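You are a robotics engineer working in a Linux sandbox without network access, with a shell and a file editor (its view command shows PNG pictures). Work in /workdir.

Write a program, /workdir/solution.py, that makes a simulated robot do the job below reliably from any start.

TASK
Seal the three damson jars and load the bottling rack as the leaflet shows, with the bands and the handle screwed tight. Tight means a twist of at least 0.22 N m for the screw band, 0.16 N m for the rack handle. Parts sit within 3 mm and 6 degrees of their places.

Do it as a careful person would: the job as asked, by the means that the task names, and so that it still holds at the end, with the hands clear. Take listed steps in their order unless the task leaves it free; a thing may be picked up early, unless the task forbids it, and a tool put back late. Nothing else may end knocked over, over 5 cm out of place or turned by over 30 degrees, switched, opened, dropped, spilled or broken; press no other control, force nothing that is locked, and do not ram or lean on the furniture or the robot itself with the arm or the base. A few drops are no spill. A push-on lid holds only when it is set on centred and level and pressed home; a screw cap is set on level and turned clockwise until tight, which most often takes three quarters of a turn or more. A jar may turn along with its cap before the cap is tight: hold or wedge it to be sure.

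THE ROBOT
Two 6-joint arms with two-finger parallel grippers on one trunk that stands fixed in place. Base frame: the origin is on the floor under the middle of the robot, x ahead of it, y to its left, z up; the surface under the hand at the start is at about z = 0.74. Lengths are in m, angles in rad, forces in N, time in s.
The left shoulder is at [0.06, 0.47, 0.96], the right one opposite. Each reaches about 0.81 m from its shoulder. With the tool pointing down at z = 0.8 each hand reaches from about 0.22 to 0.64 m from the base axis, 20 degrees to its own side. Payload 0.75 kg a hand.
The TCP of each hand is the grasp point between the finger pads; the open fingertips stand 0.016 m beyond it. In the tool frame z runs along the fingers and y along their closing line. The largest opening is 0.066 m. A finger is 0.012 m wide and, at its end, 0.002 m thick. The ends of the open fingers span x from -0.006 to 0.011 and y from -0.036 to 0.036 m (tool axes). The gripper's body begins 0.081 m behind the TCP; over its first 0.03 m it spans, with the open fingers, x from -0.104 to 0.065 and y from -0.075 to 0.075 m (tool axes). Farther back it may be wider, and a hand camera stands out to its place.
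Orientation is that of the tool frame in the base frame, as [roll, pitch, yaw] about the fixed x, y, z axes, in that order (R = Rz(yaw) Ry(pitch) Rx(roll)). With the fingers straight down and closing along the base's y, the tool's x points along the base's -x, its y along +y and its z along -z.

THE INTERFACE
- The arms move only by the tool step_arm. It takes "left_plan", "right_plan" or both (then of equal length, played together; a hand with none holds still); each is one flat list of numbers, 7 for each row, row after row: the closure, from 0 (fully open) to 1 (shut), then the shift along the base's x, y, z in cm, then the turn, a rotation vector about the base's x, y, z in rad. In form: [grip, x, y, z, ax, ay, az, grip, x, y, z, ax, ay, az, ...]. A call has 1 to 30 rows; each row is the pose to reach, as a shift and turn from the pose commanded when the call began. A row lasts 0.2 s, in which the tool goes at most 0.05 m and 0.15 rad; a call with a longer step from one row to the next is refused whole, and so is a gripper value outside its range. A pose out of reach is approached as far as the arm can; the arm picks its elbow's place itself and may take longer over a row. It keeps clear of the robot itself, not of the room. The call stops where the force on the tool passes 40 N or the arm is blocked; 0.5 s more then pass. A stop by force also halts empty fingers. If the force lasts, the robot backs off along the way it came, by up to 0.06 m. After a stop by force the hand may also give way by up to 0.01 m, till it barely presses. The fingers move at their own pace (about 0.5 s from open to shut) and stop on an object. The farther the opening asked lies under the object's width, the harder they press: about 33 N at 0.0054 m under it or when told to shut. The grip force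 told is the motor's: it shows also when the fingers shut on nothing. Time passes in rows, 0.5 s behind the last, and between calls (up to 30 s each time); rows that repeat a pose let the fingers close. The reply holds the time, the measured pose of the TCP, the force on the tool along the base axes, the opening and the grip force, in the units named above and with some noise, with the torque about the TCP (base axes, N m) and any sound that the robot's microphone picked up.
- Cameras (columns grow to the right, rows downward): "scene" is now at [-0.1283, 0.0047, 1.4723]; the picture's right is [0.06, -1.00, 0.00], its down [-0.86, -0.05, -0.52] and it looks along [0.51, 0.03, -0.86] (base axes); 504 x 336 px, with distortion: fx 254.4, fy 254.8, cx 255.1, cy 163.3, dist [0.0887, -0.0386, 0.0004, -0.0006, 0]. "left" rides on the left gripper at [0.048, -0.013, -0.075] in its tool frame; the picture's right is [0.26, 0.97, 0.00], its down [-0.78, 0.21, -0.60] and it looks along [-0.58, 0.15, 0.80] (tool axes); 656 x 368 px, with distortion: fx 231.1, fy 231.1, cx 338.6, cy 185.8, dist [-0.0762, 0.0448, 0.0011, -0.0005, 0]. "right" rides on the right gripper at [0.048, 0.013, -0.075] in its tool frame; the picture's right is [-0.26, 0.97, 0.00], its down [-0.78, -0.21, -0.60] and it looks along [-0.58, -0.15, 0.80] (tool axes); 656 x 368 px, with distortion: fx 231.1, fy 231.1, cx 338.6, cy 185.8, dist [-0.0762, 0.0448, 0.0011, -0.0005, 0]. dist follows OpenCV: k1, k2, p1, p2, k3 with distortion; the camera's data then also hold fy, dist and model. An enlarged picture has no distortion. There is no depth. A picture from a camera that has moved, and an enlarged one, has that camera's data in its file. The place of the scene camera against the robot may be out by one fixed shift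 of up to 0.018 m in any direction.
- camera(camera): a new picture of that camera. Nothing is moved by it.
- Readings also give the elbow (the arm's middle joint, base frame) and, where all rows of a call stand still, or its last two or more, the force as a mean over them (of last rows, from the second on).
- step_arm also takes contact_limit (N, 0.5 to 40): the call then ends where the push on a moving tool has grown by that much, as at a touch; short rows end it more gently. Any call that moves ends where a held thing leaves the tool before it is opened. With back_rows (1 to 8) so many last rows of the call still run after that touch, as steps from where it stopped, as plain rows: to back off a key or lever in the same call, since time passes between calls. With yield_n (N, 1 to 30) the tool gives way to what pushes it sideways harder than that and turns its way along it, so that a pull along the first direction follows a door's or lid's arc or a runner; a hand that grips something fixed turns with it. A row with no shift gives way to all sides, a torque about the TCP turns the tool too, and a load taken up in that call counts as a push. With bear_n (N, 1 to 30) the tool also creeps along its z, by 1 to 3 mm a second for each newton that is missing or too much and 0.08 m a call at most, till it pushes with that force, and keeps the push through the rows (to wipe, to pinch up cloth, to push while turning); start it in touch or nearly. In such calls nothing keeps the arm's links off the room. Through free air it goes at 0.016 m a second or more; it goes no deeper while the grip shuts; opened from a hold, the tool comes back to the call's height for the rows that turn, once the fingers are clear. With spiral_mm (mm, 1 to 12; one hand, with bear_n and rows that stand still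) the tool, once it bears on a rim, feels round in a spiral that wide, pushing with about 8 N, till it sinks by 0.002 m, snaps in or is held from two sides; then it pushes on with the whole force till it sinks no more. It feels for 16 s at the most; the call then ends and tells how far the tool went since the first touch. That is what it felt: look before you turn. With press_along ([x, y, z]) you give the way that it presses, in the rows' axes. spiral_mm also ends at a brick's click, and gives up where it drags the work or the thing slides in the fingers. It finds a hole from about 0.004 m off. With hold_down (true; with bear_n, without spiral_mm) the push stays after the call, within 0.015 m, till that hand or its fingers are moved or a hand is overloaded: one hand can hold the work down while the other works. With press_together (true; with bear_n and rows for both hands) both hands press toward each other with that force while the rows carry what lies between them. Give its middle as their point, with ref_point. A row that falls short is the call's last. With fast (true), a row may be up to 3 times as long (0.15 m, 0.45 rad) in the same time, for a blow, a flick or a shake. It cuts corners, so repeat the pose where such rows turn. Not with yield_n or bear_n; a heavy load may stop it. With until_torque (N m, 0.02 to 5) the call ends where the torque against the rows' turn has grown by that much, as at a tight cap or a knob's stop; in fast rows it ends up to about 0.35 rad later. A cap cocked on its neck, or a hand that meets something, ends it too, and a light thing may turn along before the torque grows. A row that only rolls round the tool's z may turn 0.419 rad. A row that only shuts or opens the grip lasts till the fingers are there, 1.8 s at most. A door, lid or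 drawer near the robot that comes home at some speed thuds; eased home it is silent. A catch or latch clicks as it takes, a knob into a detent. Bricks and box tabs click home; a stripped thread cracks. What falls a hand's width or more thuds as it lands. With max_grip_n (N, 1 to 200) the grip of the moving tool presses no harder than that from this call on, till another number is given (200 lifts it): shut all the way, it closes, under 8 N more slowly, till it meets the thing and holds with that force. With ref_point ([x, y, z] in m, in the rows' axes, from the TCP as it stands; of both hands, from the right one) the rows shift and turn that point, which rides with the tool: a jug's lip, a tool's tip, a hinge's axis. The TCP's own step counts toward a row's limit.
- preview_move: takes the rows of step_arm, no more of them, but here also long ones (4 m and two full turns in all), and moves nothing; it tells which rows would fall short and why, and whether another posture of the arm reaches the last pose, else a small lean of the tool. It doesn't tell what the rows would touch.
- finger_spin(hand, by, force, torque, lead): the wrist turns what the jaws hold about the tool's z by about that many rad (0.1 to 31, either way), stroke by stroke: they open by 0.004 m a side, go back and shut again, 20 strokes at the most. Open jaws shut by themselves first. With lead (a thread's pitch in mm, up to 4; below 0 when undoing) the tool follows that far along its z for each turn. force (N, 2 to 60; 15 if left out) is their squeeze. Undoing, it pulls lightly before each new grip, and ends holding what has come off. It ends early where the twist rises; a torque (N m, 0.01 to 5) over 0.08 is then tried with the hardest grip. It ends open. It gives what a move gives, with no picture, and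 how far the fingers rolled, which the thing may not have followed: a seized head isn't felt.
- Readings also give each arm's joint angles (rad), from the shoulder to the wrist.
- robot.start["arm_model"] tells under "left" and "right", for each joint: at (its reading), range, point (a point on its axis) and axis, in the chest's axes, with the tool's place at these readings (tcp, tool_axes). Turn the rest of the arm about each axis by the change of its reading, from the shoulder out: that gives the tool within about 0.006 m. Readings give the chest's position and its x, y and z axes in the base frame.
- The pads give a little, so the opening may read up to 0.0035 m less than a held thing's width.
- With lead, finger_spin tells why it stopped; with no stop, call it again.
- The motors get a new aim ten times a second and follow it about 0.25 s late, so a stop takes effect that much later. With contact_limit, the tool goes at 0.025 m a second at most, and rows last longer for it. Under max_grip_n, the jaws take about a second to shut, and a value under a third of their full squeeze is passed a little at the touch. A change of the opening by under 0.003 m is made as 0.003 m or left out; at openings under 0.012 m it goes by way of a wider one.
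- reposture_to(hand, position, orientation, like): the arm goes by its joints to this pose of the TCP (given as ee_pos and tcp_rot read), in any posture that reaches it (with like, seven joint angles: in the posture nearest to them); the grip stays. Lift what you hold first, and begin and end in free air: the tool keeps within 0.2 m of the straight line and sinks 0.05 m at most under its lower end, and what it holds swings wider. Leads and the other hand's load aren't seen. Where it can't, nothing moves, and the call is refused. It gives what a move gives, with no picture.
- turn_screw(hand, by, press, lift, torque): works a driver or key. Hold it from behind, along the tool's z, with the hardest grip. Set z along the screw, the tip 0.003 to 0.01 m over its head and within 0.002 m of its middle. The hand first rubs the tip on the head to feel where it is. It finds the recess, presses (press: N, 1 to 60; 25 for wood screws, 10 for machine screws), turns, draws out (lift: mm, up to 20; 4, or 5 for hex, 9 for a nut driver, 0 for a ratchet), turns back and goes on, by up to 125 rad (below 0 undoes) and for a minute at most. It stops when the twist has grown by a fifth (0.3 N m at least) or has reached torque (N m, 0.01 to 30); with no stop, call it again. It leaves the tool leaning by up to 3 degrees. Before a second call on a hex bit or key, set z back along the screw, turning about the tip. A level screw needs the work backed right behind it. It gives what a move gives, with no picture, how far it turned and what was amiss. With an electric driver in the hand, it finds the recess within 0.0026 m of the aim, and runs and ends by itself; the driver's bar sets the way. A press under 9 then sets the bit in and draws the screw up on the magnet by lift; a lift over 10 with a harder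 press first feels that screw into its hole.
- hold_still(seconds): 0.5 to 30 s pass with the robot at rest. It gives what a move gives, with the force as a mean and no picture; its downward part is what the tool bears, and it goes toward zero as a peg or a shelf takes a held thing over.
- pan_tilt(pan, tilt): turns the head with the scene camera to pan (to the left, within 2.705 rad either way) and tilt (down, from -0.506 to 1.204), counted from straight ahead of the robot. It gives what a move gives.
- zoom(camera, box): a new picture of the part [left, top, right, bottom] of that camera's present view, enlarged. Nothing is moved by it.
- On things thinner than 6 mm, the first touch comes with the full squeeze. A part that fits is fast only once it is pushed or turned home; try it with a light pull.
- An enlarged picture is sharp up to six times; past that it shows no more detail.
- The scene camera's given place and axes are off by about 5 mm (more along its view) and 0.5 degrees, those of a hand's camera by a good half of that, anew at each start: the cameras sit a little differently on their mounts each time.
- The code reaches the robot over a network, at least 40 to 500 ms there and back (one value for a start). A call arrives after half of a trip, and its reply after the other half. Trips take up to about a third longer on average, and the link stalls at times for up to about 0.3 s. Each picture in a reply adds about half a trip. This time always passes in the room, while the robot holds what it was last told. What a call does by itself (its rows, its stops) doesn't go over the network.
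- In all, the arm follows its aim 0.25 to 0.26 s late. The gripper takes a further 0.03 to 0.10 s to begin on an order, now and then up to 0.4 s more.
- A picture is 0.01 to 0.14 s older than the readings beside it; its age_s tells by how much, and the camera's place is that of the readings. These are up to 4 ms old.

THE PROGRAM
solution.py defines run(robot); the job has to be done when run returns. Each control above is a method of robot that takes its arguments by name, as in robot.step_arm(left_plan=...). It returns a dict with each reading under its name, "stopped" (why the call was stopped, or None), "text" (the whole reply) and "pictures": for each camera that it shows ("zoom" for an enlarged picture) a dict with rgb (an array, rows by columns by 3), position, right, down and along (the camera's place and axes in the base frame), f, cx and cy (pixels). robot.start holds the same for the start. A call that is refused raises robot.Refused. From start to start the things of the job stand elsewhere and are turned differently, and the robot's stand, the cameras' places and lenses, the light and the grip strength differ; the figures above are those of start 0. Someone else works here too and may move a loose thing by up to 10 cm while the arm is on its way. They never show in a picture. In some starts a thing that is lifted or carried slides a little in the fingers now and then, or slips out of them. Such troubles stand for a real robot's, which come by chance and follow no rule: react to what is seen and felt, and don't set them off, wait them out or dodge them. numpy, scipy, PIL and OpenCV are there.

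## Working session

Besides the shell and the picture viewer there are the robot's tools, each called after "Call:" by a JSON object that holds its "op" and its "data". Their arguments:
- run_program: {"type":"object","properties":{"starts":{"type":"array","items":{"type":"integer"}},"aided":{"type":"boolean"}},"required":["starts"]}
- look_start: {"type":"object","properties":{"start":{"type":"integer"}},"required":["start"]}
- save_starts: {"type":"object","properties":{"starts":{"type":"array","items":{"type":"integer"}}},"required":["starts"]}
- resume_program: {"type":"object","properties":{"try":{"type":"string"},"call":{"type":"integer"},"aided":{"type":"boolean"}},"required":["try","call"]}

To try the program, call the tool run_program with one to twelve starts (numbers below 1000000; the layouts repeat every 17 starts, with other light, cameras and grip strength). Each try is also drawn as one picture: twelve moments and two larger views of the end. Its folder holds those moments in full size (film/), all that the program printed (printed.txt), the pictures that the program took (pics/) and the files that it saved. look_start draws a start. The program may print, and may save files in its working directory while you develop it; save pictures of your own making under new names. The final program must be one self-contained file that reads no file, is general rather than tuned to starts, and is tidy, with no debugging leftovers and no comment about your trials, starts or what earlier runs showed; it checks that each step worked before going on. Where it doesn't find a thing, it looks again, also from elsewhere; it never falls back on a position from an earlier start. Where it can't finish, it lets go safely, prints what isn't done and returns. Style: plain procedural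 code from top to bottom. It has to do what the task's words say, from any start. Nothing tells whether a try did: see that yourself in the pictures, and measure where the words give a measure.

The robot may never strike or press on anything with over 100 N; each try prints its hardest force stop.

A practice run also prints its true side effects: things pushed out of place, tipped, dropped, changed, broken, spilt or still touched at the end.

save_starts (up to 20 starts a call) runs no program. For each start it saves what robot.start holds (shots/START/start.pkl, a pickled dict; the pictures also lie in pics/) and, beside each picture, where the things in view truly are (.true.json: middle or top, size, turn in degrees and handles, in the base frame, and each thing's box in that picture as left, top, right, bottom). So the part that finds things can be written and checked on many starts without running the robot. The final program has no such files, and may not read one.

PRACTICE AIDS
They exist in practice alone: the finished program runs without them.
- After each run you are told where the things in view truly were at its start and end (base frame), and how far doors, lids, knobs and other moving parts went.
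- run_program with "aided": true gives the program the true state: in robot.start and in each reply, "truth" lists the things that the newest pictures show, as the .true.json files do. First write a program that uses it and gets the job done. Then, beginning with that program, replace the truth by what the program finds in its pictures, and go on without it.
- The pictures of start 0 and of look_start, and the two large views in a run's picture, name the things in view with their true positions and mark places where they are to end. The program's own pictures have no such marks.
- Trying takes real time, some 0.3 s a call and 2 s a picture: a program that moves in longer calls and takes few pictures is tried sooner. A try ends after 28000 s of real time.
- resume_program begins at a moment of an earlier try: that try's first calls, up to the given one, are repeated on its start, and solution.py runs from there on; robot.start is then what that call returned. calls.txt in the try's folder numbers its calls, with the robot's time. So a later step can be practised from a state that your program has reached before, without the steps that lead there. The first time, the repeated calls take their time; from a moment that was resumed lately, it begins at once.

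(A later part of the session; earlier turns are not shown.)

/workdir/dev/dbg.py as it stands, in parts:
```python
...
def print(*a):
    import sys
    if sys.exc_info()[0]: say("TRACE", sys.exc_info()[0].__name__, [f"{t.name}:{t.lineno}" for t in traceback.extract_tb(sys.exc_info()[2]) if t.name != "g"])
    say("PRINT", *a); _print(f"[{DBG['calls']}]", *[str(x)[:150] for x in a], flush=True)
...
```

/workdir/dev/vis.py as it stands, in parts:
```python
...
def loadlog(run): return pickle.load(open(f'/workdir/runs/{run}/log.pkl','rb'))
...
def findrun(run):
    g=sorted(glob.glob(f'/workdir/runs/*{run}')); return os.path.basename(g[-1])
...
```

Call:
{"op": "run_program", "data": {"starts": [102,103,110,113,117,118,106,111], "aided": true}}

```text
start 102: the program ran to its end; ended at 2626 s after 1388 calls; force stops 0; side effects: none; picture: runs/035_start102/film.png
truly, at the start (base frame, m): bottling rack middle [0.381, 0.033, 0.757], turned -87.0 degrees; damson jar middle [0.3, 0.225, 0.786], turned -71.0 degrees; rubber ring middle [0.44, -0.219, 0.759], turned -88.0 degrees; glass lid middle [0.327, -0.197, 0.745], turned 22.0 degrees; damson jar middle [0.549, -0.091, 0.786], turned -31.0 degrees; rubber ring middle [0.444, -0.304, 0.759], turned -88.0 degrees; glass lid middle [0.308, -0.326, 0.745], turned -114.0 degrees; damson jar middle [0.463, 0.206, 0.786], turned 41.0 degrees; rubber ring middle [0.446, -0.389, 0.759], turned -88.0 degrees; glass lid middle [0.637, -0.36, 0.745], turned 142.0 degrees; bottling thermometer middle [0.285, -0.191, 0.757], turned 74.0 degrees; screw band middle [0.449, 0.353, 0.751], turned -97.0 degrees; screw band middle [0.578, 0.274, 0.751], turned 77.0 degrees; screw band middle [0.578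, 0.089, 0.751], turned -175.0 degrees; rack handle middle [0.362, -0.271, 0.756], turned 177.0 degrees; ring rest middle [0.443, -0.304, 0.749], turned -88.0 degrees
truly, at the end (base frame, m): bottling rack middle [0.376, 0.041, 0.757], turned -89.0 degrees; damson jar middle [0.341, 0.097, 0.79], turned 87.0 degrees; rubber ring middle [0.441, 0.042, 0.829], turned 169.0 degrees; glass lid middle [0.44, 0.042, 0.836], turned -107.0 degrees; damson jar middle [0.345, -0.017, 0.79], turned 152.0 degrees; rubber ring middle [0.341, 0.097, 0.829], turned 3.0 degrees; glass lid middle [0.345, -0.016, 0.836], turned 95.0 degrees; damson jar middle [0.441, 0.042, 0.79], turned -8.0 degrees; rubber ring middle [0.345, -0.016, 0.829], turned 49.0 degrees; glass lid middle [0.341, 0.098, 0.836], turned -33.0 degrees; bottling thermometer middle [0.376, 0.041, 0.859], turned 142.0 degrees; screw band middle [0.341, 0.097, 0.831], turned -66.0 degrees; screw band middle [0.345, -0.017, 0.831], turned 72.0 degrees; screw band middle [0.441, 0.042, 0.831], turned 36.0 degrees; rack handle middle [0.376, 0.041, 0.828], turned 77.0 degrees; ring rest middle [0.443, -0.304, 0.749], turned -88.0 degrees
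[542] Trying again: the left arm has not got where it was sent.
[1388] done jjjHBBBlllrrrt t 2625.9 real 4202 cpu 202 pictures 166

start 103: the program ran to its end; ended at 2823 s after 1627 calls; force stops 0; side effects: none; picture: runs/035_start103/film.png
truly, at the start (base frame, m): bottling rack middle [0.444, -0.022, 0.757], turned -94.0 degrees; damson jar middle [0.405, 0.176, 0.786], turned -22.0 degrees; rubber ring middle [0.461, -0.271, 0.759], turned -80.0 degrees; glass lid middle [0.365, -0.521, 0.745], turned 113.0 degrees; damson jar middle [0.618, -0.049, 0.786], turned 34.0 degrees; rubber ring middle [0.475, -0.355, 0.759], turned -81.0 degrees; glass lid middle [0.32, -0.217, 0.745], turned 130.0 degrees; damson jar middle [0.504, 0.227, 0.786], turned -133.0 degrees; rubber ring middle [0.491, -0.437, 0.759], turned -77.0 degrees; glass lid middle [0.326, -0.366, 0.745], turned 92.0 degrees; bottling thermometer middle [0.374, -0.377, 0.752], turned -57.0 degrees; screw band middle [0.301, 0.446, 0.751], turned -70.0 degrees; screw band middle [0.374, 0.282, 0.751], turned 77.0 degrees; screw band middle [0.606, 0.241, 0.751], turned 137.0 degrees; rack handle middle [0.57, -0.43, 0.756], turned 35.0 degrees; ring rest middle [0.475, -0.355, 0.749], turned -80.0 degrees
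truly, at the end (base frame, m): bottling rack middle [0.442, -0.022, 0.757], turned -95.0 degrees; damson jar middle [0.508, -0.028, 0.79], turned 35.0 degrees; rubber ring middle [0.405, -0.074, 0.829], turned -111.0 degrees; glass lid middle [0.415, 0.038, 0.836], turned 125.0 degrees; damson jar middle [0.405, -0.075, 0.79], turned 109.0 degrees; glass lid middle [0.405, -0.074, 0.836], turned 24.0 degrees; damson jar middle [0.415, 0.037, 0.79], turned 45.0 degrees; glass lid middle [0.508, -0.028, 0.836], turned -108.0 degrees; bottling thermometer middle [0.372, -0.277, 0.752], turned -142.0 degrees; screw band middle [0.415, 0.037, 0.831], turned -150.0 degrees; screw band middle [0.508, -0.028, 0.831], turned 10.0 degrees; screw band middle [0.453, 0.277, 0.751], turned -88.0 degrees; rack handle middle [0.57, -0.43, 0.756], turned 35.0 degrees; ring rest middle [0.475, -0.355, 0.749], turned -80.0 degrees; peg block middle [0.575, -0.287, 0.775], turned -80.0 degrees
[108] Trying again: the rack is not where it was.
[258] Trying again: the jar is not where it was.
[281] Trying again: the jar is not where it was.
[438] Trying again: the ring is not where it was.
[488] Trying again: the ring is not where it was.
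[690] Trying again: the right arm has not got where it was sent.
[756] Trying again: the right arm cannot reach there.
[1004] Trying again: the left arm cannot reach there.
[1080] Trying again: the left arm cannot reach there.
[1165] Trying again: the left arm cannot reach there.
[1249] Trying again: the left arm cannot reach there.
[1326] Trying again: the left arm cannot reach there.
[1486] Trying again: the jar is not where it was.
[1617] Giving up: the jar is not where it was. Not done: band, handle, thermometer.
[1627] done jjBlllrrrj t 2822.6 real 4030 cpu 247 pictures 208

start 110: the program ran to its end; ended at 34 s after 25 calls; force stops 0; side effects: none; picture: runs/035_start110/film.png
truly, at the start (base frame, m): bottling rack middle [0.373, -0.029, 0.757], turned -96.0 degrees; damson jar middle [0.578, 0.202, 0.786], turned 71.0 degrees; rubber ring middle [0.509, -0.22, 0.759], turned -90.0 degrees; glass lid middle [0.386, -0.336, 0.745], turned 178.0 degrees; damson jar middle [0.371, 0.208, 0.786], turned -15.0 degrees; rubber ring middle [0.509, -0.305, 0.759], turned -90.0 degrees; glass lid middle [0.284, -0.206, 0.745], turned -162.0 degrees; damson jar middle [0.644, 0.058, 0.786], turned 86.0 degrees; rubber ring middle [0.51, -0.39, 0.759], turned -90.0 degrees; glass lid middle [0.705, -0.368, 0.745], turned -108.0 degrees; bottling thermometer middle [0.382, -0.315, 0.758], turned 20.0 degrees; screw band middle [0.337, 0.332, 0.751], turned 166.0 degrees; screw band middle [0.516, 0.328, 0.751], turned -114.0 degrees; screw band middle [0.48, 0.23, 0.751], turned -50.0 degrees; rack handle middle [0.535, 0.087, 0.756], turned -109.0 degrees; ring rest middle [0.509, -0.305, 0.749], turned -90.0 degrees
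truly, at the end (base frame, m): bottling rack middle [0.373, -0.029, 0.757], turned -96.0 degrees; damson jar middle [0.578, 0.202, 0.786], turned 71.0 degrees; rubber ring middle [0.509, -0.22, 0.759], turned -90.0 degrees; glass lid middle [0.386, -0.336, 0.745], turned 178.0 degrees; damson jar middle [0.371, 0.208, 0.786], turned -15.0 degrees; rubber ring middle [0.509, -0.305, 0.759], turned -90.0 degrees; glass lid middle [0.284, -0.206, 0.745], turned -162.0 degrees; damson jar middle [0.644, 0.058, 0.786], turned 86.0 degrees; rubber ring middle [0.51, -0.39, 0.759], turned -90.0 degrees; glass lid middle [0.705, -0.368, 0.745], turned -108.0 degrees; bottling thermometer middle [0.382, -0.315, 0.758], turned 20.0 degrees; screw band middle [0.337, 0.332, 0.751], turned 166.0 degrees; screw band middle [0.516, 0.328, 0.751], turned -114.0 degrees; screw band middle [0.48, 0.23, 0.751], turned -50.0 degrees; rack handle middle [0.535, 0.087, 0.756], turned -109.0 degrees; ring rest middle [0.509, -0.305, 0.749], turned -90.0 degrees
[22] Giving up: the left arm has not got where it was sent. Not done: jar, ring, lid, band, handle, thermometer.
[25] done  t 33.5 real 39 cpu 5 pictures 1

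start 113: the program ran to its end; ended at 3271 s after 1923 calls; force stops 0; side effects: none; picture: runs/035_start113/film.png
truly, at the start (base frame, m): bottling rack middle [0.387, 0.113, 0.757], turned -93.0 degrees; damson jar middle [0.601, 0.181, 0.786], turned -32.0 degrees; rubber ring middle [0.451, -0.088, 0.759], turned -93.0 degrees; glass lid middle [0.29, -0.067, 0.745], turned 9.0 degrees; damson jar middle [0.451, 0.433, 0.786], turned 66.0 degrees; rubber ring middle [0.447, -0.173, 0.759], turned -93.0 degrees; glass lid middle [0.349, -0.16, 0.745], turned -85.0 degrees; damson jar middle [0.286, 0.551, 0.786], turned -101.0 degrees; rubber ring middle [0.442, -0.258, 0.759], turned -93.0 degrees; glass lid middle [0.335, -0.283, 0.745], turned -41.0 degrees; bottling thermometer middle [0.534, -0.06, 0.755], turned -34.0 degrees; screw band middle [0.48, 0.559, 0.751], turned -130.0 degrees; screw band middle [0.36, 0.321, 0.751], turned 135.0 degrees; screw band middle [0.517, 0.322, 0.751], turned 132.0 degrees; rack handle middle [0.628, 0.092, 0.756], turned 152.0 degrees; ring rest middle [0.447, -0.173, 0.749], turned -93.0 degrees
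truly, at the end (base frame, m): bottling rack middle [0.378, 0.119, 0.757], turned -95.0 degrees; damson jar middle [0.444, 0.112, 0.79], turned 33.0 degrees; rubber ring middle [0.351, 0.177, 0.829], turned -2.0 degrees; glass lid middle [0.443, 0.112, 0.836], turned -150.0 degrees; damson jar middle [0.341, 0.064, 0.79], turned -77.0 degrees; rubber ring middle [0.342, 0.064, 0.829], turned 138.0 degrees; glass lid middle [0.351, 0.177, 0.836], turned 135.0 degrees; damson jar middle [0.35, 0.178, 0.79], turned 9.0 degrees; rubber ring middle [0.443, 0.112, 0.829], turned 15.0 degrees; glass lid middle [0.342, 0.064, 0.836], turned -57.0 degrees; bottling thermometer middle [0.378, 0.119, 0.859], turned 72.0 degrees; screw band middle [0.35, 0.178, 0.831], turned -118.0 degrees; screw band middle [0.444, 0.112, 0.831], turned -61.0 degrees; screw band middle [0.341, 0.064, 0.831], turned -104.0 degrees; rack handle middle [0.378, 0.119, 0.828], turned -29.0 degrees
[113] Trying again: the jar is not where it was.
[146] Trying again: the jar is not where it was.
[407] Trying again: the jar is not where it was.
[448] Trying again: the jar is not where it was.
[491] Trying again: the jar is not where it was.
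[532] Trying again: the jar is not where it was.
[573] Trying again: the jar is not where it was.
[614] Trying again: the jar is not where it was.
[728] Trying again: the jar is not where it was.
[753] Trying again: the right arm was stopped: stopped in row 7 (right hand): the held thing left the tool; the commanded pose is now the measured one.
[939] Trying again: the jar is not where it was.
[1029] Trying again: no lid is found.
[1072] Trying again: the jar is not where it was.
[1128] Trying again: the jar is not where it was.
[1546] Trying again: the fingers do not get round the handle.
[1578] Trying again: the fingers do not get round the handle.
[1610] Trying again: the fingers do not get round the handle.
[1640] Trying again: the fingers do not get round the handle.
[1923] done jjBBBrrrtjlllH t 3270.7 real 4255 cpu 330 pictures 294

start 117: the program ran to its end; ended at 1593 s after 988 calls; force stops 1, the hardest at 40 N; side effects: jar band3 is still touched; picture: runs/035_start117/film.png
truly, at the start (base frame, m): bottling rack middle [0.331, 0.103, 0.757], turned 0.0 degrees; damson jar middle [0.364, 0.29, 0.786], turned -175.0 degrees; rubber ring middle [0.393, -0.074, 0.76], turned -88.0 degrees; glass lid middle [0.24, -0.261, 0.745], turned -149.0 degrees; damson jar middle [0.514, 0.4, 0.786], turned -20.0 degrees; rubber ring middle [0.386, -0.16, 0.759], turned -90.0 degrees; glass lid middle [0.553, 0.073, 0.745], turned 17.0 degrees; damson jar middle [0.231, 0.41, 0.786], turned -64.0 degrees; rubber ring middle [0.385, -0.245, 0.759], turned -90.0 degrees; glass lid middle [0.342, -0.375, 0.745], turned -100.0 degrees; bottling thermometer middle [0.256, -0.172, 0.789], turned 82.0 degrees; screw band middle [0.276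, 0.627, 0.751], turned -118.0 degrees; screw band middle [0.397, 0.385, 0.751], turned 94.0 degrees; screw band middle [0.555, 0.221, 0.751], turned -136.0 degrees; rack handle middle [0.343, -0.1, 0.765], turned -106.0 degrees; ring rest middle [0.386, -0.16, 0.749], turned -90.0 degrees
truly, at the end (base frame, m): bottling rack middle [0.329, 0.105, 0.757], turned -1.0 degrees; damson jar middle [0.272, 0.073, 0.79], turned 157.0 degrees; rubber ring middle [0.331, 0.169, 0.829], turned 6.0 degrees; glass lid middle [0.386, 0.072, 0.836], turned -75.0 degrees; damson jar middle [0.386, 0.072, 0.79], turned 102.0 degrees; glass lid middle [0.332, 0.17, 0.836], turned 62.0 degrees; damson jar middle [0.331, 0.17, 0.79], turned -94.0 degrees; glass lid middle [0.273, 0.072, 0.836], turned -110.0 degrees; bottling thermometer middle [0.256, -0.172, 0.789], turned 82.0 degrees; screw band middle [0.386, 0.072, 0.831], turned -105.0 degrees; screw band middle [0.273, 0.071, 0.84], turned 47.0 degrees; screw band middle [0.468, 0.336, 0.804], turned -77.0 degrees; rack handle middle [0.276, 0.401, 0.756], turned 2.0 degrees; leaflet middle [0.74, 0.067, 0.873], turned -94.0 degrees; peg block middle [0.485, -0.1, 0.775], turned -90.0 degrees; ring rest middle [0.386, -0.16, 0.749], turned -90.0 degrees
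[298] Trying again: the jar is not where it was.
[348] Trying again: the right arm was stopped: stopped in row 5 (right hand): the force on the tool passed its limit at 40 N (the readings are from after th
[566] Trying again: the band does not go into its place.
[746] Trying again: the band does not sit right.
[777] Trying again: the fingers do not get round the band.
[807] Trying again: the band is not in the fingers as it was.
[896] Trying again: the band is not in the fingers as it was.
[916] Trying again: the band is not in the fingers as it was.
[936] Trying again: the band is not in the fingers as it was.
[956] Trying again: the band is not in the fingers as it was.
[976] Giving up: the band is not in the fingers as it was. Not done: band, handle, thermometer.
[979] While clearing up: the band is not in the fingers as it was.
[982] While clearing up: the band is not in the fingers as it was.
[985] While clearing up: the band is not in the fingers as it was.
[988] While clearing up: the band is not in the fingers as it was.
[988] done jjjBlllrrr t None real 2504 cpu 203 pictures 145

start 118: the program ran to its end; ended at 1351 s after 819 calls; force stops 0; side effects: none; picture: runs/035_start118/film.png
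truly, at the start (base frame, m): bottling rack middle [0.35, 0.09, 0.757], turned -90.0 degrees; damson jar middle [0.525, 0.278, 0.786], turned 63.0 degrees; rubber ring middle [0.392, -0.124, 0.759], turned -89.0 degrees; glass lid middle [0.28, -0.108, 0.745], turned -147.0 degrees; damson jar middle [0.367, 0.288, 0.786], turned 24.0 degrees; rubber ring middle [0.393, -0.209, 0.759], turned -89.0 degrees; glass lid middle [0.606, -0.27, 0.745], turned 53.0 degrees; damson jar middle [0.22, 0.385, 0.786], turned -65.0 degrees; rubber ring middle [0.395, -0.294, 0.759], turned -89.0 degrees; glass lid middle [0.299, -0.235, 0.745], turned 115.0 degrees; bottling thermometer middle [0.24, -0.112, 0.752], turned 43.0 degrees; screw band middle [0.309, 0.459, 0.751], turned 170.0 degrees; screw band middle [0.552, 0.396, 0.751], turned 1.0 degrees; screw band middle [0.51, 0.565, 0.751], turned 45.0 degrees; rack handle middle [0.57, 0.087, 0.764], turned 2.0 degrees; ring rest middle [0.393, -0.209, 0.749], turned -89.0 degrees
truly, at the end (base frame, m): bottling rack middle [0.35, 0.09, 0.757], turned -90.0 degrees; damson jar middle [0.415, 0.09, 0.79], turned -141.0 degrees; rubber ring middle [0.316, 0.033, 0.829], turned 95.0 degrees; glass lid middle [0.316, 0.148, 0.836], turned 25.0 degrees; damson jar middle [0.316, 0.033, 0.79], turned 175.0 degrees; rubber ring middle [0.415, 0.091, 0.829], turned -159.0 degrees; glass lid middle [0.415, 0.091, 0.836], turned -62.0 degrees; damson jar middle [0.316, 0.148, 0.79], turned 82.0 degrees; rubber ring middle [0.316, 0.148, 0.829], turned -137.0 degrees; glass lid middle [0.316, 0.032, 0.836], turned 56.0 degrees; bottling thermometer middle [0.24, -0.112, 0.753], turned 43.0 degrees; screw band middle [0.415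, 0.09, 0.831], turned -54.0 degrees; screw band middle [0.316, 0.033, 0.831], turned 31.0 degrees; screw band middle [0.316, 0.148, 0.831], turned 155.0 degrees; rack handle middle [0.57, 0.087, 0.764], turned 2.0 degrees; ring rest middle [0.393, -0.209, 0.749], turned -89.0 degrees
[538] Trying again: the right arm cannot reach there.
[705] Trying again: the band cannot be reached.
[723] Trying again: the band cannot be reached.
[739] Trying again: the band cannot be reached.
[755] Trying again: the band cannot be reached.
[771] Trying again: the band cannot be reached.
[787] Trying again: the band cannot be reached.
[803] Trying again: the band cannot be reached.
[819] Giving up: the band cannot be reached. Not done: band, handle, thermometer.
[819] done jjjBBlllrrr t None real 2268 cpu 163 pictures 104

start 106: the program ran to its end; ended at 1404 s after 861 calls; force stops 0; side effects: none; picture: runs/035_start106/film.png
truly, at the start (base frame, m): bottling rack middle [0.309, 0.125, 0.757], turned -89.0 degrees; damson jar middle [0.234, 0.395, 0.786], turned -18.0 degrees; rubber ring middle [0.357, -0.051, 0.759], turned -92.0 degrees; glass lid middle [0.467, 0.032, 0.745], turned -79.0 degrees; damson jar middle [0.535, 0.279, 0.786], turned -166.0 degrees; rubber ring middle [0.354, -0.136, 0.759], turned -92.0 degrees; glass lid middle [0.26, -0.182, 0.745], turned 77.0 degrees; damson jar middle [0.502, 0.438, 0.786], turned 82.0 degrees; rubber ring middle [0.351, -0.221, 0.759], turned -92.0 degrees; glass lid middle [0.342, -0.349, 0.745], turned 8.0 degrees; bottling thermometer middle [0.513, 0.081, 0.753], turned 36.0 degrees; screw band middle [0.423, 0.336, 0.751], turned 137.0 degrees; screw band middle [0.357, 0.501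, 0.751], turned -81.0 degrees; screw band middle [0.315, 0.623, 0.751], turned 89.0 degrees; rack handle middle [0.325, -0.165, 0.764], turned 34.0 degrees; ring rest middle [0.354, -0.136, 0.749], turned -92.0 degrees
truly, at the end (base frame, m): bottling rack middle [0.308, 0.125, 0.757], turned -89.0 degrees; damson jar middle [0.275, 0.18, 0.79], turned -35.0 degrees; rubber ring middle [0.375, 0.124, 0.829], turned -73.0 degrees; glass lid middle [0.275, 0.18, 0.836], turned -112.0 degrees; damson jar middle [0.375, 0.125, 0.79], turned 166.0 degrees; rubber ring middle [0.277, 0.069, 0.829], turned -136.0 degrees; glass lid middle [0.277, 0.068, 0.836], turned -162.0 degrees; damson jar middle [0.277, 0.068, 0.79], turned 23.0 degrees; rubber ring middle [0.276, 0.181, 0.829], turned 88.0 degrees; glass lid middle [0.375, 0.124, 0.836], turned -140.0 degrees; bottling thermometer middle [0.513, 0.081, 0.753], turned 36.0 degrees; screw band middle [0.423, 0.336, 0.751], turned 137.0 degrees; screw band middle [0.357, 0.501, 0.751], turned -81.0 degrees; screw band middle [0.315, 0.623, 0.751], turned 89.0 degrees; rack handle middle [0.309, 0.351, 0.756], turned 3.0 degrees
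[249] Trying again: the left arm was stopped: out of reach.
[358] Trying again: the jar is not where it was.
[681] Trying again: the lid does not sit right.
[714] Trying again: the jar is not where it was.
[764] Trying again: the lid cannot be reached.
[785] Trying again: the lid cannot be reached.
[804] Trying again: the lid cannot be reached.
[823] Trying again: the lid cannot be reached.
[842] Trying again: the lid cannot be reached.
[861] Giving up: the lid cannot be reached. Not done: lid, band, handle, thermometer.
[861] done jjjllrrr t None real 1947 cpu 183 pictures 118

start 111: the program ran to its end; ended at 1448 s after 762 calls; force stops 0; side effects: none; picture: runs/035_start111/film.png
truly, at the start (base frame, m): bottling rack middle [0.449, 0.02, 0.757], turned -91.0 degrees; damson jar middle [0.553, 0.204, 0.786], turned -48.0 degrees; rubber ring middle [0.482, -0.229, 0.759], turned -88.0 degrees; glass lid middle [0.302, -0.362, 0.745], turned 124.0 degrees; damson jar middle [0.438, 0.334, 0.786], turned -65.0 degrees; rubber ring middle [0.484, -0.314, 0.759], turned -88.0 degrees; glass lid middle [0.724, -0.266, 0.745], turned -39.0 degrees; damson jar middle [0.351, 0.179, 0.786], turned -90.0 degrees; rubber ring middle [0.513, -0.385, 0.765], turned -77.0 degrees; glass lid middle [0.328, -0.246, 0.745], turned 34.0 degrees; bottling thermometer middle [0.436, -0.407, 0.793], turned 43.0 degrees; screw band middle [0.56, 0.339, 0.751], turned 72.0 degrees; screw band middle [0.491, 0.477, 0.751], turned -109.0 degrees; screw band middle [0.44, 0.187, 0.751], turned -121.0 degrees; rack handle middle [0.559, -0.397, 0.756], turned -155.0 degrees; ring rest middle [0.484, -0.314, 0.749], turned -88.0 degrees
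truly, at the end (base frame, m): bottling rack middle [0.449, 0.02, 0.757], turned -91.0 degrees; damson jar middle [0.416, -0.036, 0.79], turned -79.0 degrees; rubber ring middle [0.514, 0.021, 0.829], turned -156.0 degrees; glass lid middle [0.373, -0.256, 0.745], turned 141.0 degrees; damson jar middle [0.416, 0.077, 0.79], turned -56.0 degrees; rubber ring middle [0.416, -0.035, 0.829], turned 11.0 degrees; glass lid middle [0.515, 0.021, 0.836], turned -8.0 degrees; damson jar middle [0.515, 0.021, 0.79], turned -14.0 degrees; rubber ring middle [0.416, 0.077, 0.829], turned 138.0 degrees; glass lid middle [0.417, -0.036, 0.836], turned -57.0 degrees; bottling thermometer middle [0.436, -0.407, 0.793], turned 43.0 degrees; screw band middle [0.56, 0.339, 0.751], turned 72.0 degrees; screw band middle [0.491, 0.477, 0.751], turned -109.0 degrees; screw band middle [0.44, 0.187, 0.751], turned -121.0 degrees; rack handle middle [0.559, -0.397, 0.756], turned -155.0 degrees; ring rest middle [0.484, -0.314, 0.749], turned -88.0 degrees
[110] Trying again: the left arm was stopped: stopped in row 7 (left hand): the held thing left the tool; the commanded pose is now the measured one.
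[278] Trying again: the jar is not where it was.
[329] Trying again: the lid is not where it was.
[379] Trying again: the right arm was stopped: stopped in row 17 (right hand): the held thing left the tool; the commanded pose is now the measured one.
[411] Trying again: the jar is not where it was.
[448] Trying again: the jar is not where it was.
[567] Trying again: the jar is not where it was.
[617] Trying again: the jar is not where it was.
[655] Trying again: the fingers do not get round the lid.
[682] Trying again: the right arm was stopped: stopped in row 7 (right hand): the held thing left the tool; the commanded pose is now the measured one.
[752] Giving up: the ring is not where it was. Not done: lid, band, handle, thermometer.
[762] done jjlrrrjl t 1448.2 real 1794 cpu 163 pictures 121
```

```bash
cd /workdir && mkdir -p bak/05 && cp -r src dev bak/05/
cat runs/035_start110/debug.txt; python3 tmp/q3.py 035_start110 15 25; cat tmp/q3.py; cat tmp/v5.py
```

```text
[21]   cand v0 rack 0.77@[369, -37, 755] 0.40@[295, -26, 757]
[22] TRACE RuntimeError ['run:2180', 'get_bearings:2287', 'get_bearings:1349', 'calibrate_arm:947', 'travel:798', 'drive:579']
[22] PRINT Giving up: the left arm has not got where it was sent. Not done: jar, ring, lid, band, handle, thermometer.
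[25] snap end
[25] PRINT done  t 33.5 real 39 cpu 5 pictures 1
22 l 20 [367.3  -3.8 968.2] z [ 0.02 -0.05 -1.  ] lag [ -2. -40.  37.  -2. -26.  -1.] F [0.5, -1.3, 0.6] w 0.066 0.1 
24 l 30 [ 353.2  452.4 1068.1] z [-0.  0. -1.] lag [ -7. -27.  -1.   1.  -5.   4.] F [4.5, 0.0, 3.0] w 0.066 0.0 
# q3.py RUN from to : calls with true tool pose
exec(open('/workdir/dev/vis.py').read())
L=loadlog(findrun(sys.argv[1])); useworld(L); log=[l for l in L['log'] if int(sys.argv[2])<=l['n']<=int(sys.argv[3])+1]
for a,b in zip(log,log[1:]):
  for h in SIDE:
    if h+'_plan' in a['args']:
        q=a['arm'][h]['q']; aim=b['arm'][h]['aim']; p,R=tool_pose(h,q); r=a['r']
        print(a['n'],h[0],len(a['args'][h+'_plan'])//7,(p*1e3).round(1),'z',R[:,2].round(2),'lag',((aim-q)*1e3).round(0),'F',r[h+'_wrist_force'],'w',r[h+'_gripper_width'],r[h+'_grasp_force'], r['stopped'] or '')
# v5.py RUN id,id,... [size] : whole views with fits
exec(open('/workdir/dev/vis.py').read())
ims=[];lab=[]; size=int(sys.argv[-1]) if sys.argv[-1].isdigit() and len(sys.argv)%2==0 else 520
for run,ids in zip(sys.argv[1::2],sys.argv[2::2]):
  L=loadlog(findrun(run))
  for i in map(int,ids.split(',')):
    d=L['views'][i]; v=mkview(d); im=((v['rgb']/255.)**.75*255); im[v['mask']]+=(0,0,25); im=np.clip(im,0,255).astype(np.uint8); k=size/im.shape[1]; im=cv2.resize(im,None,fx=k,fy=k,interpolation=cv2.INTER_CUBIC if k>1 else cv2.INTER_AREA)
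    for j,f in enumerate(d['fits']):
        for kind,pose in f['now']:
            p=seen_edges(v,kind,pose,f['covers'])[1]
            for u in ((p+.5)*k)[in_view(v,p)].astype(int): cv2.circle(im,(int(u[0]),int(u[1])),int(size>700),[(0,255,255),(255,255,0),(255,0,255)][j%3],-1)
    ims.append(im); lab.append(f"v{i} "+" ".join(f"{f['parts'][0][0]} {f['fit']['good']:.2f}" for f in d['fits']))
sheet(ims,cols=min(len(ims),1600//size),labels=lab)
```

```bash
cd /workdir && for s in 113 111 103 106 117; do echo "== $s"; grep -B4 -A1 "TRACE" runs/035_start$s/debug.txt | grep -B5 "jar is not where" | grep -v "^--" | cut -c1-220 | grep -v PRINT | head -50; done
```

```text
== 113
[109] surveyed, missing {}
[109] snap 109
[109] PLAN jar [561, 173, 786] tilt 0 err [-32.3, -9.6, -0.0] t0 left lean 12 w 0.053 -> 2
[113]   fit v24 jar good 0.25 n 538 motion [21.3 10.9 -8.5 -6.9 -1.4  0. ] at [582.6 184.1 777.5]
[113] TRACE RuntimeError ['load:2153', 'make_move:2130', 'take:1785', 'grasp:1764', 'reach_round:1754']
[140] snap 140
[140] PLAN jar [600, 187, 786] tilt 0 err [6.1, 4.2, 0.0] t0 left lean 24 w 0.053 -> 2
[144]   fit v30 jar good 0.43 n 654 motion [-4.9 -4.9 -0.5 -4.3  3.9  0. ] at [594.8 182.  785.5]
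[146]   fit v31 jar good 0.30 n 643 motion [  9.3  -3.6  -6.4  -7.5 -10.    0.1] at [604.1 178.4 779.1]
[146] TRACE RuntimeError ['load:2153', 'make_move:2130', 'take:1785', 'grasp:1764', 'reach_round:1754']
[404] SITS False ring [-0.5  0.1  3.9] tilt 8.8 ring:[357, 171, 834] y-172 t9 jar:[358, 171, 790] y-161 t0
[404] snap 404
[404] CENTRE RING
[407]   fit v68 jar good 0.33 n 419 motion [-0.3  7.7  0.3 -4.1 12.6 -0.1] at [349.6 179.5 790.6]
[407] TRACE RuntimeError ['load:2153', 'make_move:2131', 'put_in:1985', 'accept:1957', 'centre_ring:1948', 'reach_round:1754']
[445] SITS False ring [1.  0.9 5.2] tilt 9.1 ring:[357, 171, 834] y-172 t9 jar:[358, 171, 790] y-161 t0
[445] snap 445
[445] CENTRE RING
[448]   fit v78 jar good 0.36 n 438 motion [ -5.8   5.2  -0.8  -2.  -18.6   0.1] at [344.  177.1 789.5]
[448] TRACE RuntimeError ['load:2148', 'adopt:1998', 'accept:1957', 'centre_ring:1948', 'reach_round:1754']
[486] snap 486
[486] CENTRE RING
[489]   fit v88 jar good 0.40 n 480 motion [-7.   2.   7.2  3.5 -6.3  0. ] at [342.9 173.8 797.5]
[491]   fit v89 jar good 0.37 n 612 motion [-1.2  0.7 -1.5 -6.   0.3 -0.1] at [341.7 174.4 796. ]
[491] TRACE RuntimeError ['load:2148', 'adopt:1998', 'accept:1957', 'centre_ring:1948', 'reach_round:1754']
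[529] SITS False ring [ 8.4 -1.2 -1.9] tilt 8.9 ring:[357, 171, 834] y-172 t9 jar:[358, 171, 790] y-161 t0
[529] snap 529
[529] CENTRE RING
[532]   fit v99 jar good 0.36 n 460 motion [  5.1   6.1   1.6 -16.7  -1.9  -0.2] at [348.  179.9 799.1]
[532] TRACE RuntimeError ['load:2148', 'adopt:1998', 'accept:1957', 'centre_ring:1948', 'reach_round:1754']
[570] SITS False ring [ 8.4 -1.1 -1.9] tilt 8.6 ring:[357, 171, 834] y-172 t9 jar:[358, 171, 790] y-161 t0
[570] snap 570
[570] CENTRE RING
[573]   fit v109 jar good 0.36 n 432 motion [ 6.4  4.5  0.9  7.3 -6.9  0.1] at [349.3 178.2 798.4]
[573] TRACE RuntimeError ['load:2148', 'adopt:1998', 'accept:1957', 'centre_ring:1948', 'reach_round:1754']
[611] SITS False ring [ 9.8 -2.7 -3.7] tilt 2.8 ring:[357, 171, 834] y-172 t9 jar:[358, 171, 790] y-161 t0
[611] snap 611
[611] CENTRE RING
[614]   fit v119 jar good 0.35 n 520 motion [ 4.9  5.9  6.7 -1.  -9.  -0. ] at [347.8 179.7 804.2]
[614] TRACE RuntimeError ['load:2148', 'adopt:1998', 'accept:1957', 'centre_ring:1948', 'reach_round:1754']
[720]   fit v143 lid good 0.93 n 306 motion [ 0.   0.   0.3  5.5  4.6 -0.1] at [ 331.4 -282.8  746.9]
[724] gripped lid [331, -283, 747] tilt 0 err [3.8, -1.6, 1.9] t0 width 0.0506 force 22.5 off [-1.2 -0.1  0.5] moved [0.5 0.2 0.2]
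[728]   fit v144 lid good 0.88 n 188 motion [ -0.2  -0.2  -3.4  35.7 -15.2   0.4] at [302.3  98.3 854.8]
[728]   fit v144 jar good 0.34 n 581 motion [-0.7 -0.5 -0.2  8.2  5.4  6.7] at [343.9  56.7 791.1]
[728] TRACE RuntimeError ['load:2153', 'make_move:2131', 'put_in:1974', 'look_over:1885']
[935]   over [-0.2  2.   5.4]
[936]   over [0.2 2.8 5.1]
[939]   fit v168 lid good 0.83 n 169 motion [ -0.   -0.    0.1 -31.7  25.   -0.2] at [384.6  21.8 895.3]
[939]   fit v168 jar good 0.38 n 445 motion [ 0.1 -0.1 -0.1  0.3 -1.7  8.2] at [346.2  57.9 791.2]
[939] TRACE RuntimeError ['load:2153', 'make_move:2131', 'put_in:1974', 'look_over:1885']
== 111
[273] SITS False ring [-0.8 -0.6  5.6] tilt 10.6 ring:[416, 77, 834] y135 t10 jar:[417, 77, 790] y-55 t0
[273] snap 273
[273] CENTRE RING
[278]   fit v53 jar good 0.18 n 345 motion [ 10.7 -13.2   3.    5.2   0.3   0. ] at [429.   60.9 794.1]
[278] TRACE RuntimeError ['load:2153', 'make_move:2131', 'put_in:1985', 'accept:1957', 'centre_ring:1948', 'reach_round:1754']
[404]   fit v73 lid good 0.60 n 306 motion [-0.2 -0.3  0.1 20.4  4.4  0.1] at [ 423.3 -106.1  748.2]
[408] gripped lid [423, -106, 748] tilt 2 err [-1.5, -0.4, 1.2] t5 width 0.0512 force 22.7 off [-0.9 -0.7 -0.7] moved [ 1.  -0.1  0.1]
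[411]   fit v74 lid good 0.87 n 152 motion [  0.3   0.6  -1.1  40.2 -60.3  -0.1] at [457.7 -78.9 877.5]
[411]   fit v74 jar good 0.35 n 508 motion [-0.2 -0.5  1.   3.  -1.9  5.7] at [416.1 -41.4 791.8]
[411] TRACE RuntimeError ['load:2153', 'make_move:2131', 'put_in:1974', 'look_over:1885']
[442]   fit v79 lid good 0.94 n 268 motion [-0.3 -0.1 -0.  -4.6  1.8  0.1] at [ 369.8 -178.8  744.7]
[445] gripped lid [370, -179, 745] tilt 1 err [-3.0, -0.1, -0.3] t0 width 0.0512 force 23.4 off [ 0.2 -0.8  0.5] moved [-0.   0.7  0.3]
[448]   fit v80 lid good 0.93 n 173 motion [ 0.2 -0.2  0.1  4.2 11.5 -2.6] at [375.3 -83.4 874.4]
[448]   fit v80 jar good 0.35 n 427 motion [-0.9 -1.  -0.1  1.7  0.2 -4.5] at [415.4 -41.9 790.8]
[448] TRACE RuntimeError ['load:2153', 'make_move:2131', 'put_in:1974', 'look_over:1885']
[563]   over [2.2 1.8 6.2]
[564]   over [2.4 2.1 6.1]
[567]   fit v94 lid good 0.96 n 140 motion [ 0.   0.   0.2  3.9 -0.1 -0.9] at [457.3 -83.1 878.2]
[567]   fit v94 jar good 0.37 n 444 motion [-0.1 -0.2 -0.2  1.4 -0.   2.5] at [416.9 -41.6 789.8]
[567] TRACE RuntimeError ['load:2153', 'make_move:2131', 'put_in:1974', 'look_over:1885']
[613]   over [2.  1.6 7.3]
[614]   over [3.  2.6 7. ]
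[617]   fit v101 lid good 0.99 n 86 motion [ 0.   0.   0.  -7.8  4.6 -0.1] at [ 437.  -104.3  857.7]
[617]   fit v101 jar good 0.36 n 365 motion [-0.6  1.1  0.3  0.5 -2.3  0.3] at [416.4 -40.5 789.7]
[617] TRACE RuntimeError ['load:2153', 'make_move:2131', 'put_in:1974', 'look_over:1885']
== 103
[254] SITS False ring [-0.7 -0.7  5.1] tilt 9.9 ring:[414, 37, 834] y-93 t10 jar:[415, 37, 790] y-148 t0
[254] snap 254
[254] CENTRE RING
[258]   fit v52 jar good 0.36 n 522 motion [-7.7  4.6  1.   8.  -5.3  0. ] at [405.7  46.8 791.9]
[258] TRACE RuntimeError ['load:2153', 'make_move:2131', 'put_in:1985', 'accept:1957', 'centre_ring:1948', 'reach_round:1754']
[278] SITS False ring [-0.9 -0.3  4.9] tilt 10.1 ring:[414, 37, 834] y-93 t10 jar:[415, 37, 790] y-148 t0
[278] snap 278
[278] CENTRE RING
[281]   fit v55 jar good 0.36 n 405 motion [-1.3  2.1  5.8  8.2  1.2  0. ] at [412.1  44.2 796.6]
[281] TRACE RuntimeError ['load:2148', 'adopt:1998', 'accept:1957', 'centre_ring:1948', 'reach_round:1754']
[1483]   over [-3.5  0.5 16.7]
[1486]   fit v192 band good 0.65 n 253 motion [ 0.2 -0.2 -0.2 -7.1 -5.1  4.5] at [408.3  42.  871. ]
[1486]   fit v192 band good 0.65 n 253 motion [-0.2  0.3  0.7 -7.  -5.2  1.7] at [408.3  42.  871. ]
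[1486]   fit v192 jar good 0.38 n 270 motion [ 0.1  0.4  0.5  5.3 -0.5  4.2] at [407.2  45.5 792.3]
[1486] TRACE RuntimeError ['load:2153', 'make_move:2131', 'put_in:1974', 'look_over:1885']
[1614]   over [ 5.9 -2.4 12.7]
[1617]   fit v205 band good 0.67 n 246 motion [ 0.1  0.1  0.4 29.4 32.1  0. ] at [403.8  46.1 879.4]
[1617]   fit v205 band good 0.66 n 246 motion [ 0.5 -0.3 -0.   1.2 18.4  0.3] at [403.8  46.2 879.4]
[1617]   fit v205 jar good 0.29 n 299 motion [-1.  -1.   1.2  0.3  1.6  7.5] at [404.4  45.7 796.1]
[1617] TRACE RuntimeError ['run:2183', 'load:2153', 'make_move:2131', 'put_in:1974', 'look_over:1885']
== 106
[350]   fit v67 lid good 0.95 n 319 motion [-0.1  0.2  0.3 -4.1 -0.7 -0. ] at [ 353.  -349.7  745. ]
[355] gripped lid [353, -350, 745] tilt 1 err [2.7, 1.5, 0.0] t0 width 0.0508 force 22.6 off [-0.2 -1.2  0.5] moved [0.  0.  0.3]
[358]   fit v68 lid good 0.90 n 168 motion [ 0.1  0.2  0.1  0.6 -1.6  0.2] at [404.3  61.8 893.3]
[358]   fit v68 jar good 0.37 n 471 motion [-0.8  1.6 -1.2  1.  -0.3 -2.9] at [384.3 124.  789.4]
[358] TRACE RuntimeError ['load:2153', 'make_move:2131', 'put_in:1974', 'look_over:1885']
[708]   fit v104 lid good 0.92 n 279 motion [ 0.1 -0.   0.1 -1.4 -4.8  0. ] at [475.6  29.7 744.2]
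[711] gripped lid [476, 30, 744] tilt 1 err [0.4, 0.9, -0.8] t0 width 0.0505 force 22.1 off [ 0.2 -0.4  0.5] moved [-0.4 -0.9  0.5]
[714]   fit v105 lid good 0.98 n 168 motion [ 0.1  0.7 -0.1 -6.  -7.7  1. ] at [222.3  49.5 894.8]
[714]   fit v105 jar good 0.30 n 453 motion [ 1.2 -0.8  0.4 -1.5  3.3  1.6] at [284.4  69.  791.6]
[714] TRACE RuntimeError ['load:2153', 'make_move:2131', 'put_in:1974', 'look_over:1885']
== 117
[290]   fit v60 lid good 0.95 n 305 motion [ 0.3 -0.1  0.1  7.7  1.9 -0.1] at [ 348.7 -371.1  745.2]
[295] gripped lid [349, -371, 745] tilt 1 err [2.1, 0.1, 0.2] t0 width 0.0508 force 23.3 off [-0.4  0.4  0.2] moved [-0.7 -0.6  0.1]
[298]   fit v61 lid good 0.94 n 155 motion [ 0.3  0.9  0.1  0.6 -5.9  0.8] at [238.4  95.8 879.5]
[298]   fit v61 jar good 0.35 n 501 motion [ 1.1  0.6 -1.1 -3.7 -0.3 -0. ] at [278.3  75.2 793.3]
[298] TRACE RuntimeError ['load:2153', 'make_move:2131', 'put_in:1974', 'look_over:1885']
```

```bash
cd /workdir && cat dev/vis.py | head -60; python3 - <<'EOF'
exec(open('/workdir/dev/vis.py').read())
np.set_printoptions(precision=3,suppress=True)
L=loadlog(findrun('035_start110'))
for l in L['log']:
    if l['name'] not in('zoom',):
        r=l['r']; print(l['n'],l['name'],[k for k in l['args']],r.get('t'),l['arm']['left']['q'],l['arm']['left']['aim'], [k for k in r if not k.startswith(('left_','right_'))])
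l=L['log'][21]; print(np.array(l['args']['left_plan']).reshape(-1,7))
EOF
```

```text
import sys,pickle,glob,os
for f in sorted(glob.glob('/workdir/src/[a-y]_*.py')): exec(compile(open(f).read(),f,'exec'))
np.set_printoptions(precision=2,suppress=True,linewidth=200)
def overlay(view,parts,k=2,crop=True,covers=(),gamma=1.0,pad=25):
    im=cv2.resize(view['rgb'],None,fx=k,fy=k,interpolation=cv2.INTER_CUBIC); A=[]
    if gamma!=1: im=((im/255.)**gamma*255).astype(np.uint8)
    for i,(kind,pose) in enumerate(parts):
        P,p,n=seen_edges(view,kind,pose,covers); ok=in_view(view,p); A+=list(p[ok])
        for q,o in zip(p,ok): cv2.circle(im,(int((q[0]+.5)*k),int((q[1]+.5)*k)),1,[(0,255,255),(255,255,0),(255,0,255),(0,255,0)][i%4] if o else (90,90,255),-1)
    if crop and A:
        A=np.array(A); a=np.maximum(0,(A.min(0)-pad)*k).astype(int); b=((A.max(0)+pad)*k).astype(int); im=im[a[1]:b[1],a[0]:b[0]]
    return im
def sheet(ims,out='/workdir/tmp/a.png',cols=3,size=None,labels=None):
    if size: ims=[cv2.resize(i,None,fx=min(size[0]/i.shape[1],size[1]/i.shape[0]),fy=min(size[0]/i.shape[1],size[1]/i.shape[0]),interpolation=cv2.INTER_AREA) for i in ims]
    w=max(i.shape[1] for i in ims);h=max(i.shape[0] for i in ims)
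    W=np.zeros((h*((len(ims)+cols-1)//cols),w*cols,3),np.uint8)
    for j,im in enumerate(ims):
        W[(j//cols)*h:(j//cols)*h+im.shape[0],(j%cols)*w:(j%cols)*w+im.shape[1]]=im
        if labels: cv2.putText(W,str(labels[j]),((j%cols)*w+3,(j//cols)*h+14),0,0.5,(255,255,255),3); cv2.putText(W,str(labels[j]),((j%cols)*w+3,(j//cols)*h+14),0,0.5,(0,0,160),1)
    cv2.imwrite(out,W[...,::-1])
def loadlog(run): return pickle.load(open(f'/workdir/runs/{run}/log.pkl','rb'))
def mkview(d):
    rgb=cv2.imdecode(d['jpg'],1)[...,::-1].copy()
    v=dict(d,rgb=rgb,log=cv2.GaussianBlur(np.log(rgb.astype(np.float32)+20),(0,0),0.8),mask=np.unpackbits(d['mask'])[:d['shape'][0]*d['shape'][1]].reshape(d['shape'])>0)
    return v
def useworld(L): WORLD.update(L['world']); ARM.update(L['arm'])
def findrun(run):
    g=sorted(glob.glob(f'/workdir/runs/*{run}')); return os.path.basename(g[-1])
def crop(view,parts,covers=(),size=380,pad=20,gamma=0.8,dots=True,around=None):
    im=((view['rgb']/255.)**gamma*255); im[view['mask']]+=(0,0,25); im=np.clip(im,0,255).astype(np.uint8)
    pts=[seen_edges(view,k,pose,list(covers)+parts[:i]+parts[i+1:])[1] for i,(k,pose) in enumerate(parts)]; A=np.vstack(pts) if around is None else project(view,around); A=A[in_view(dict(view,mask=view['mask']&False),A)]
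    if not len(A): A=np.array([[0,0],im.shape[1::-1]])
    a=np.maximum(0,A.min(0)-pad).astype(int); b=np.minimum(im.shape[1::-1],A.max(0)+pad).astype(int)
    k=size/max(b-a); im=cv2.resize(im[a[1]:b[1],a[0]:b[0]],None,fx=k,fy=k,interpolation=cv2.INTER_CUBIC if k>1 else cv2.INTER_AREA)
    for i,p in enumerate(pts if dots else []):
        for u in ((p-a+.5)*k)[in_view(view,p)].astype(int): cv2.circle(im,(int(u[0]),int(u[1])),int(size>500),[(0,255,255),(255,255,0),(255,0,255)][i%3],-1)
    return im
1 reposture_to ['hand', 'position', 'orientation', 'like'] 0.8 [1.084 0.503 0.848 0.    1.805 1.082] None ['stopped', 't', 'chest position', 'chest axes', 'head pan, tilt']
2 reposture_to ['hand', 'position', 'orientation', 'like'] 1.7 [ 1.084  0.503  0.848 -0.     1.805  1.082] [ 1.084  0.479  0.845 -0.     1.801  1.082] ['stopped', 't', 'chest position', 'chest axes', 'head pan, tilt']
3 pan_tilt ['pan', 'tilt'] 2.9 [ 1.084  0.503  0.848 -0.     1.805  1.082] [ 1.084  0.479  0.845 -0.     1.801  1.082] ['stopped', 't', 'chest position', 'chest axes', 'head pan, tilt']
4 step_arm ['left_plan'] 7.6 [ 0.003 -0.274  1.85   0.     1.566  0.003] [ 1.084  0.479  0.845 -0.     1.801  1.082] ['stopped', 't', "left joints allow a turn about the tool's z of", 'chest position', 'chest axes', 'head pan, tilt']
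5 step_arm ['right_plan'] 11.7 [ 0.002 -0.274  1.85   0.     1.566  0.003] [ 0.    -0.29   1.844 -0.     1.57   0.   ] ['stopped', 't', "right joints allow a turn about the tool's z of", 'chest position', 'chest axes', 'head pan, tilt']
6 camera ['camera'] None [ 0.002 -0.274  1.85   0.     1.566  0.003] [ 0.    -0.29   1.844 -0.     1.57   0.   ] ['stopped', 'taken']
22 step_arm ['left_plan'] 24.5 [ 0.991  0.812  0.611  0.012  1.672 -0.092] [ 0.    -0.29   1.844 -0.     1.57   0.   ] ['stopped', 't', "left joints allow a turn about the tool's z of", 'chest position', 'chest axes', 'head pan, tilt']
23 reposture_to ['hand', 'position', 'orientation', 'like'] 25.3 [ 0.992  0.812  0.596  0.01   1.683 -0.092] [ 0.989  0.771  0.648  0.01   1.646 -0.093] ['stopped', 't', 'chest position', 'chest axes', 'head pan, tilt']
24 step_arm ['left_plan'] 32.0 [ 0.062 -0.216  1.78  -0.003  1.578 -0.007] [ 0.991  0.782  0.605  0.012  1.672 -0.093] ['stopped', 't', "left joints allow a turn about the tool's z of", 'chest position', 'chest axes', 'head pan, tilt']
25 step_arm ['left_plan'] 33.5 [-0.002 -0.283  1.857  0.002  1.567 -0.003] [ 0.055 -0.243  1.779 -0.002  1.573 -0.003] ['stopped', 't', "left joints allow a turn about the tool's z of", 'chest position', 'chest axes', 'head pan, tilt']
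[[  0.      0.321  -0.163  -0.209  -0.003   0.008  -0.004]
 [  0.      2.281  -1.938   0.083  -0.004   0.007  -0.069]
 [  0.      4.074  -3.909   0.28   -0.004   0.004  -0.132]
 [  0.      5.725  -6.093   0.357  -0.005   0.001  -0.196]
 [  0.      7.208  -8.478   0.314  -0.006  -0.001  -0.26 ]
 [  0.      8.498 -11.046   0.154  -0.007  -0.004  -0.324]
 [  0.      9.572 -13.781  -0.124  -0.008  -0.007  -0.387]
 [  0.     10.41  -16.661  -0.517  -0.009  -0.01   -0.451]
 [  0.     10.993 -19.662  -1.022  -0.01   -0.012  -0.515]
 [  0.     11.306 -22.758  -1.637  -0.012  -0.015  -0.579]
 [  0.     11.336 -25.922  -2.36   -0.013  -0.018  -0.643]
 [  0.     11.072 -29.124  -3.186  -0.015  -0.02   -0.706]
 [  0.     10.51  -32.334  -4.111  -0.017  -0.022  -0.77 ]
 [  0.      9.644 -35.52   -5.131  -0.019  -0.025  -0.834]
 [  0.      8.477 -38.651  -6.242  -0.021  -0.027  -0.898]
 [  0.      7.012 -41.695  -7.438  -0.024  -0.029  -0.962]
 [  0.      5.256 -44.621  -8.714  -0.026  -0.031  -1.025]
 [  0.      3.22  -47.397 -10.064  -0.029  -0.033  -1.089]
 [  0.      3.22  -47.397 -10.064  -0.029  -0.033  -1.089]
 [  0.      3.328 -47.215  -9.01   -0.035  -0.052  -1.083]]
```

```bash
cd /workdir && python3 tmp/v5.py 035_start113 24,31,68,144 035_start111 53,74,101 035_start106 68,105 520
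```

```text
(no output)
```

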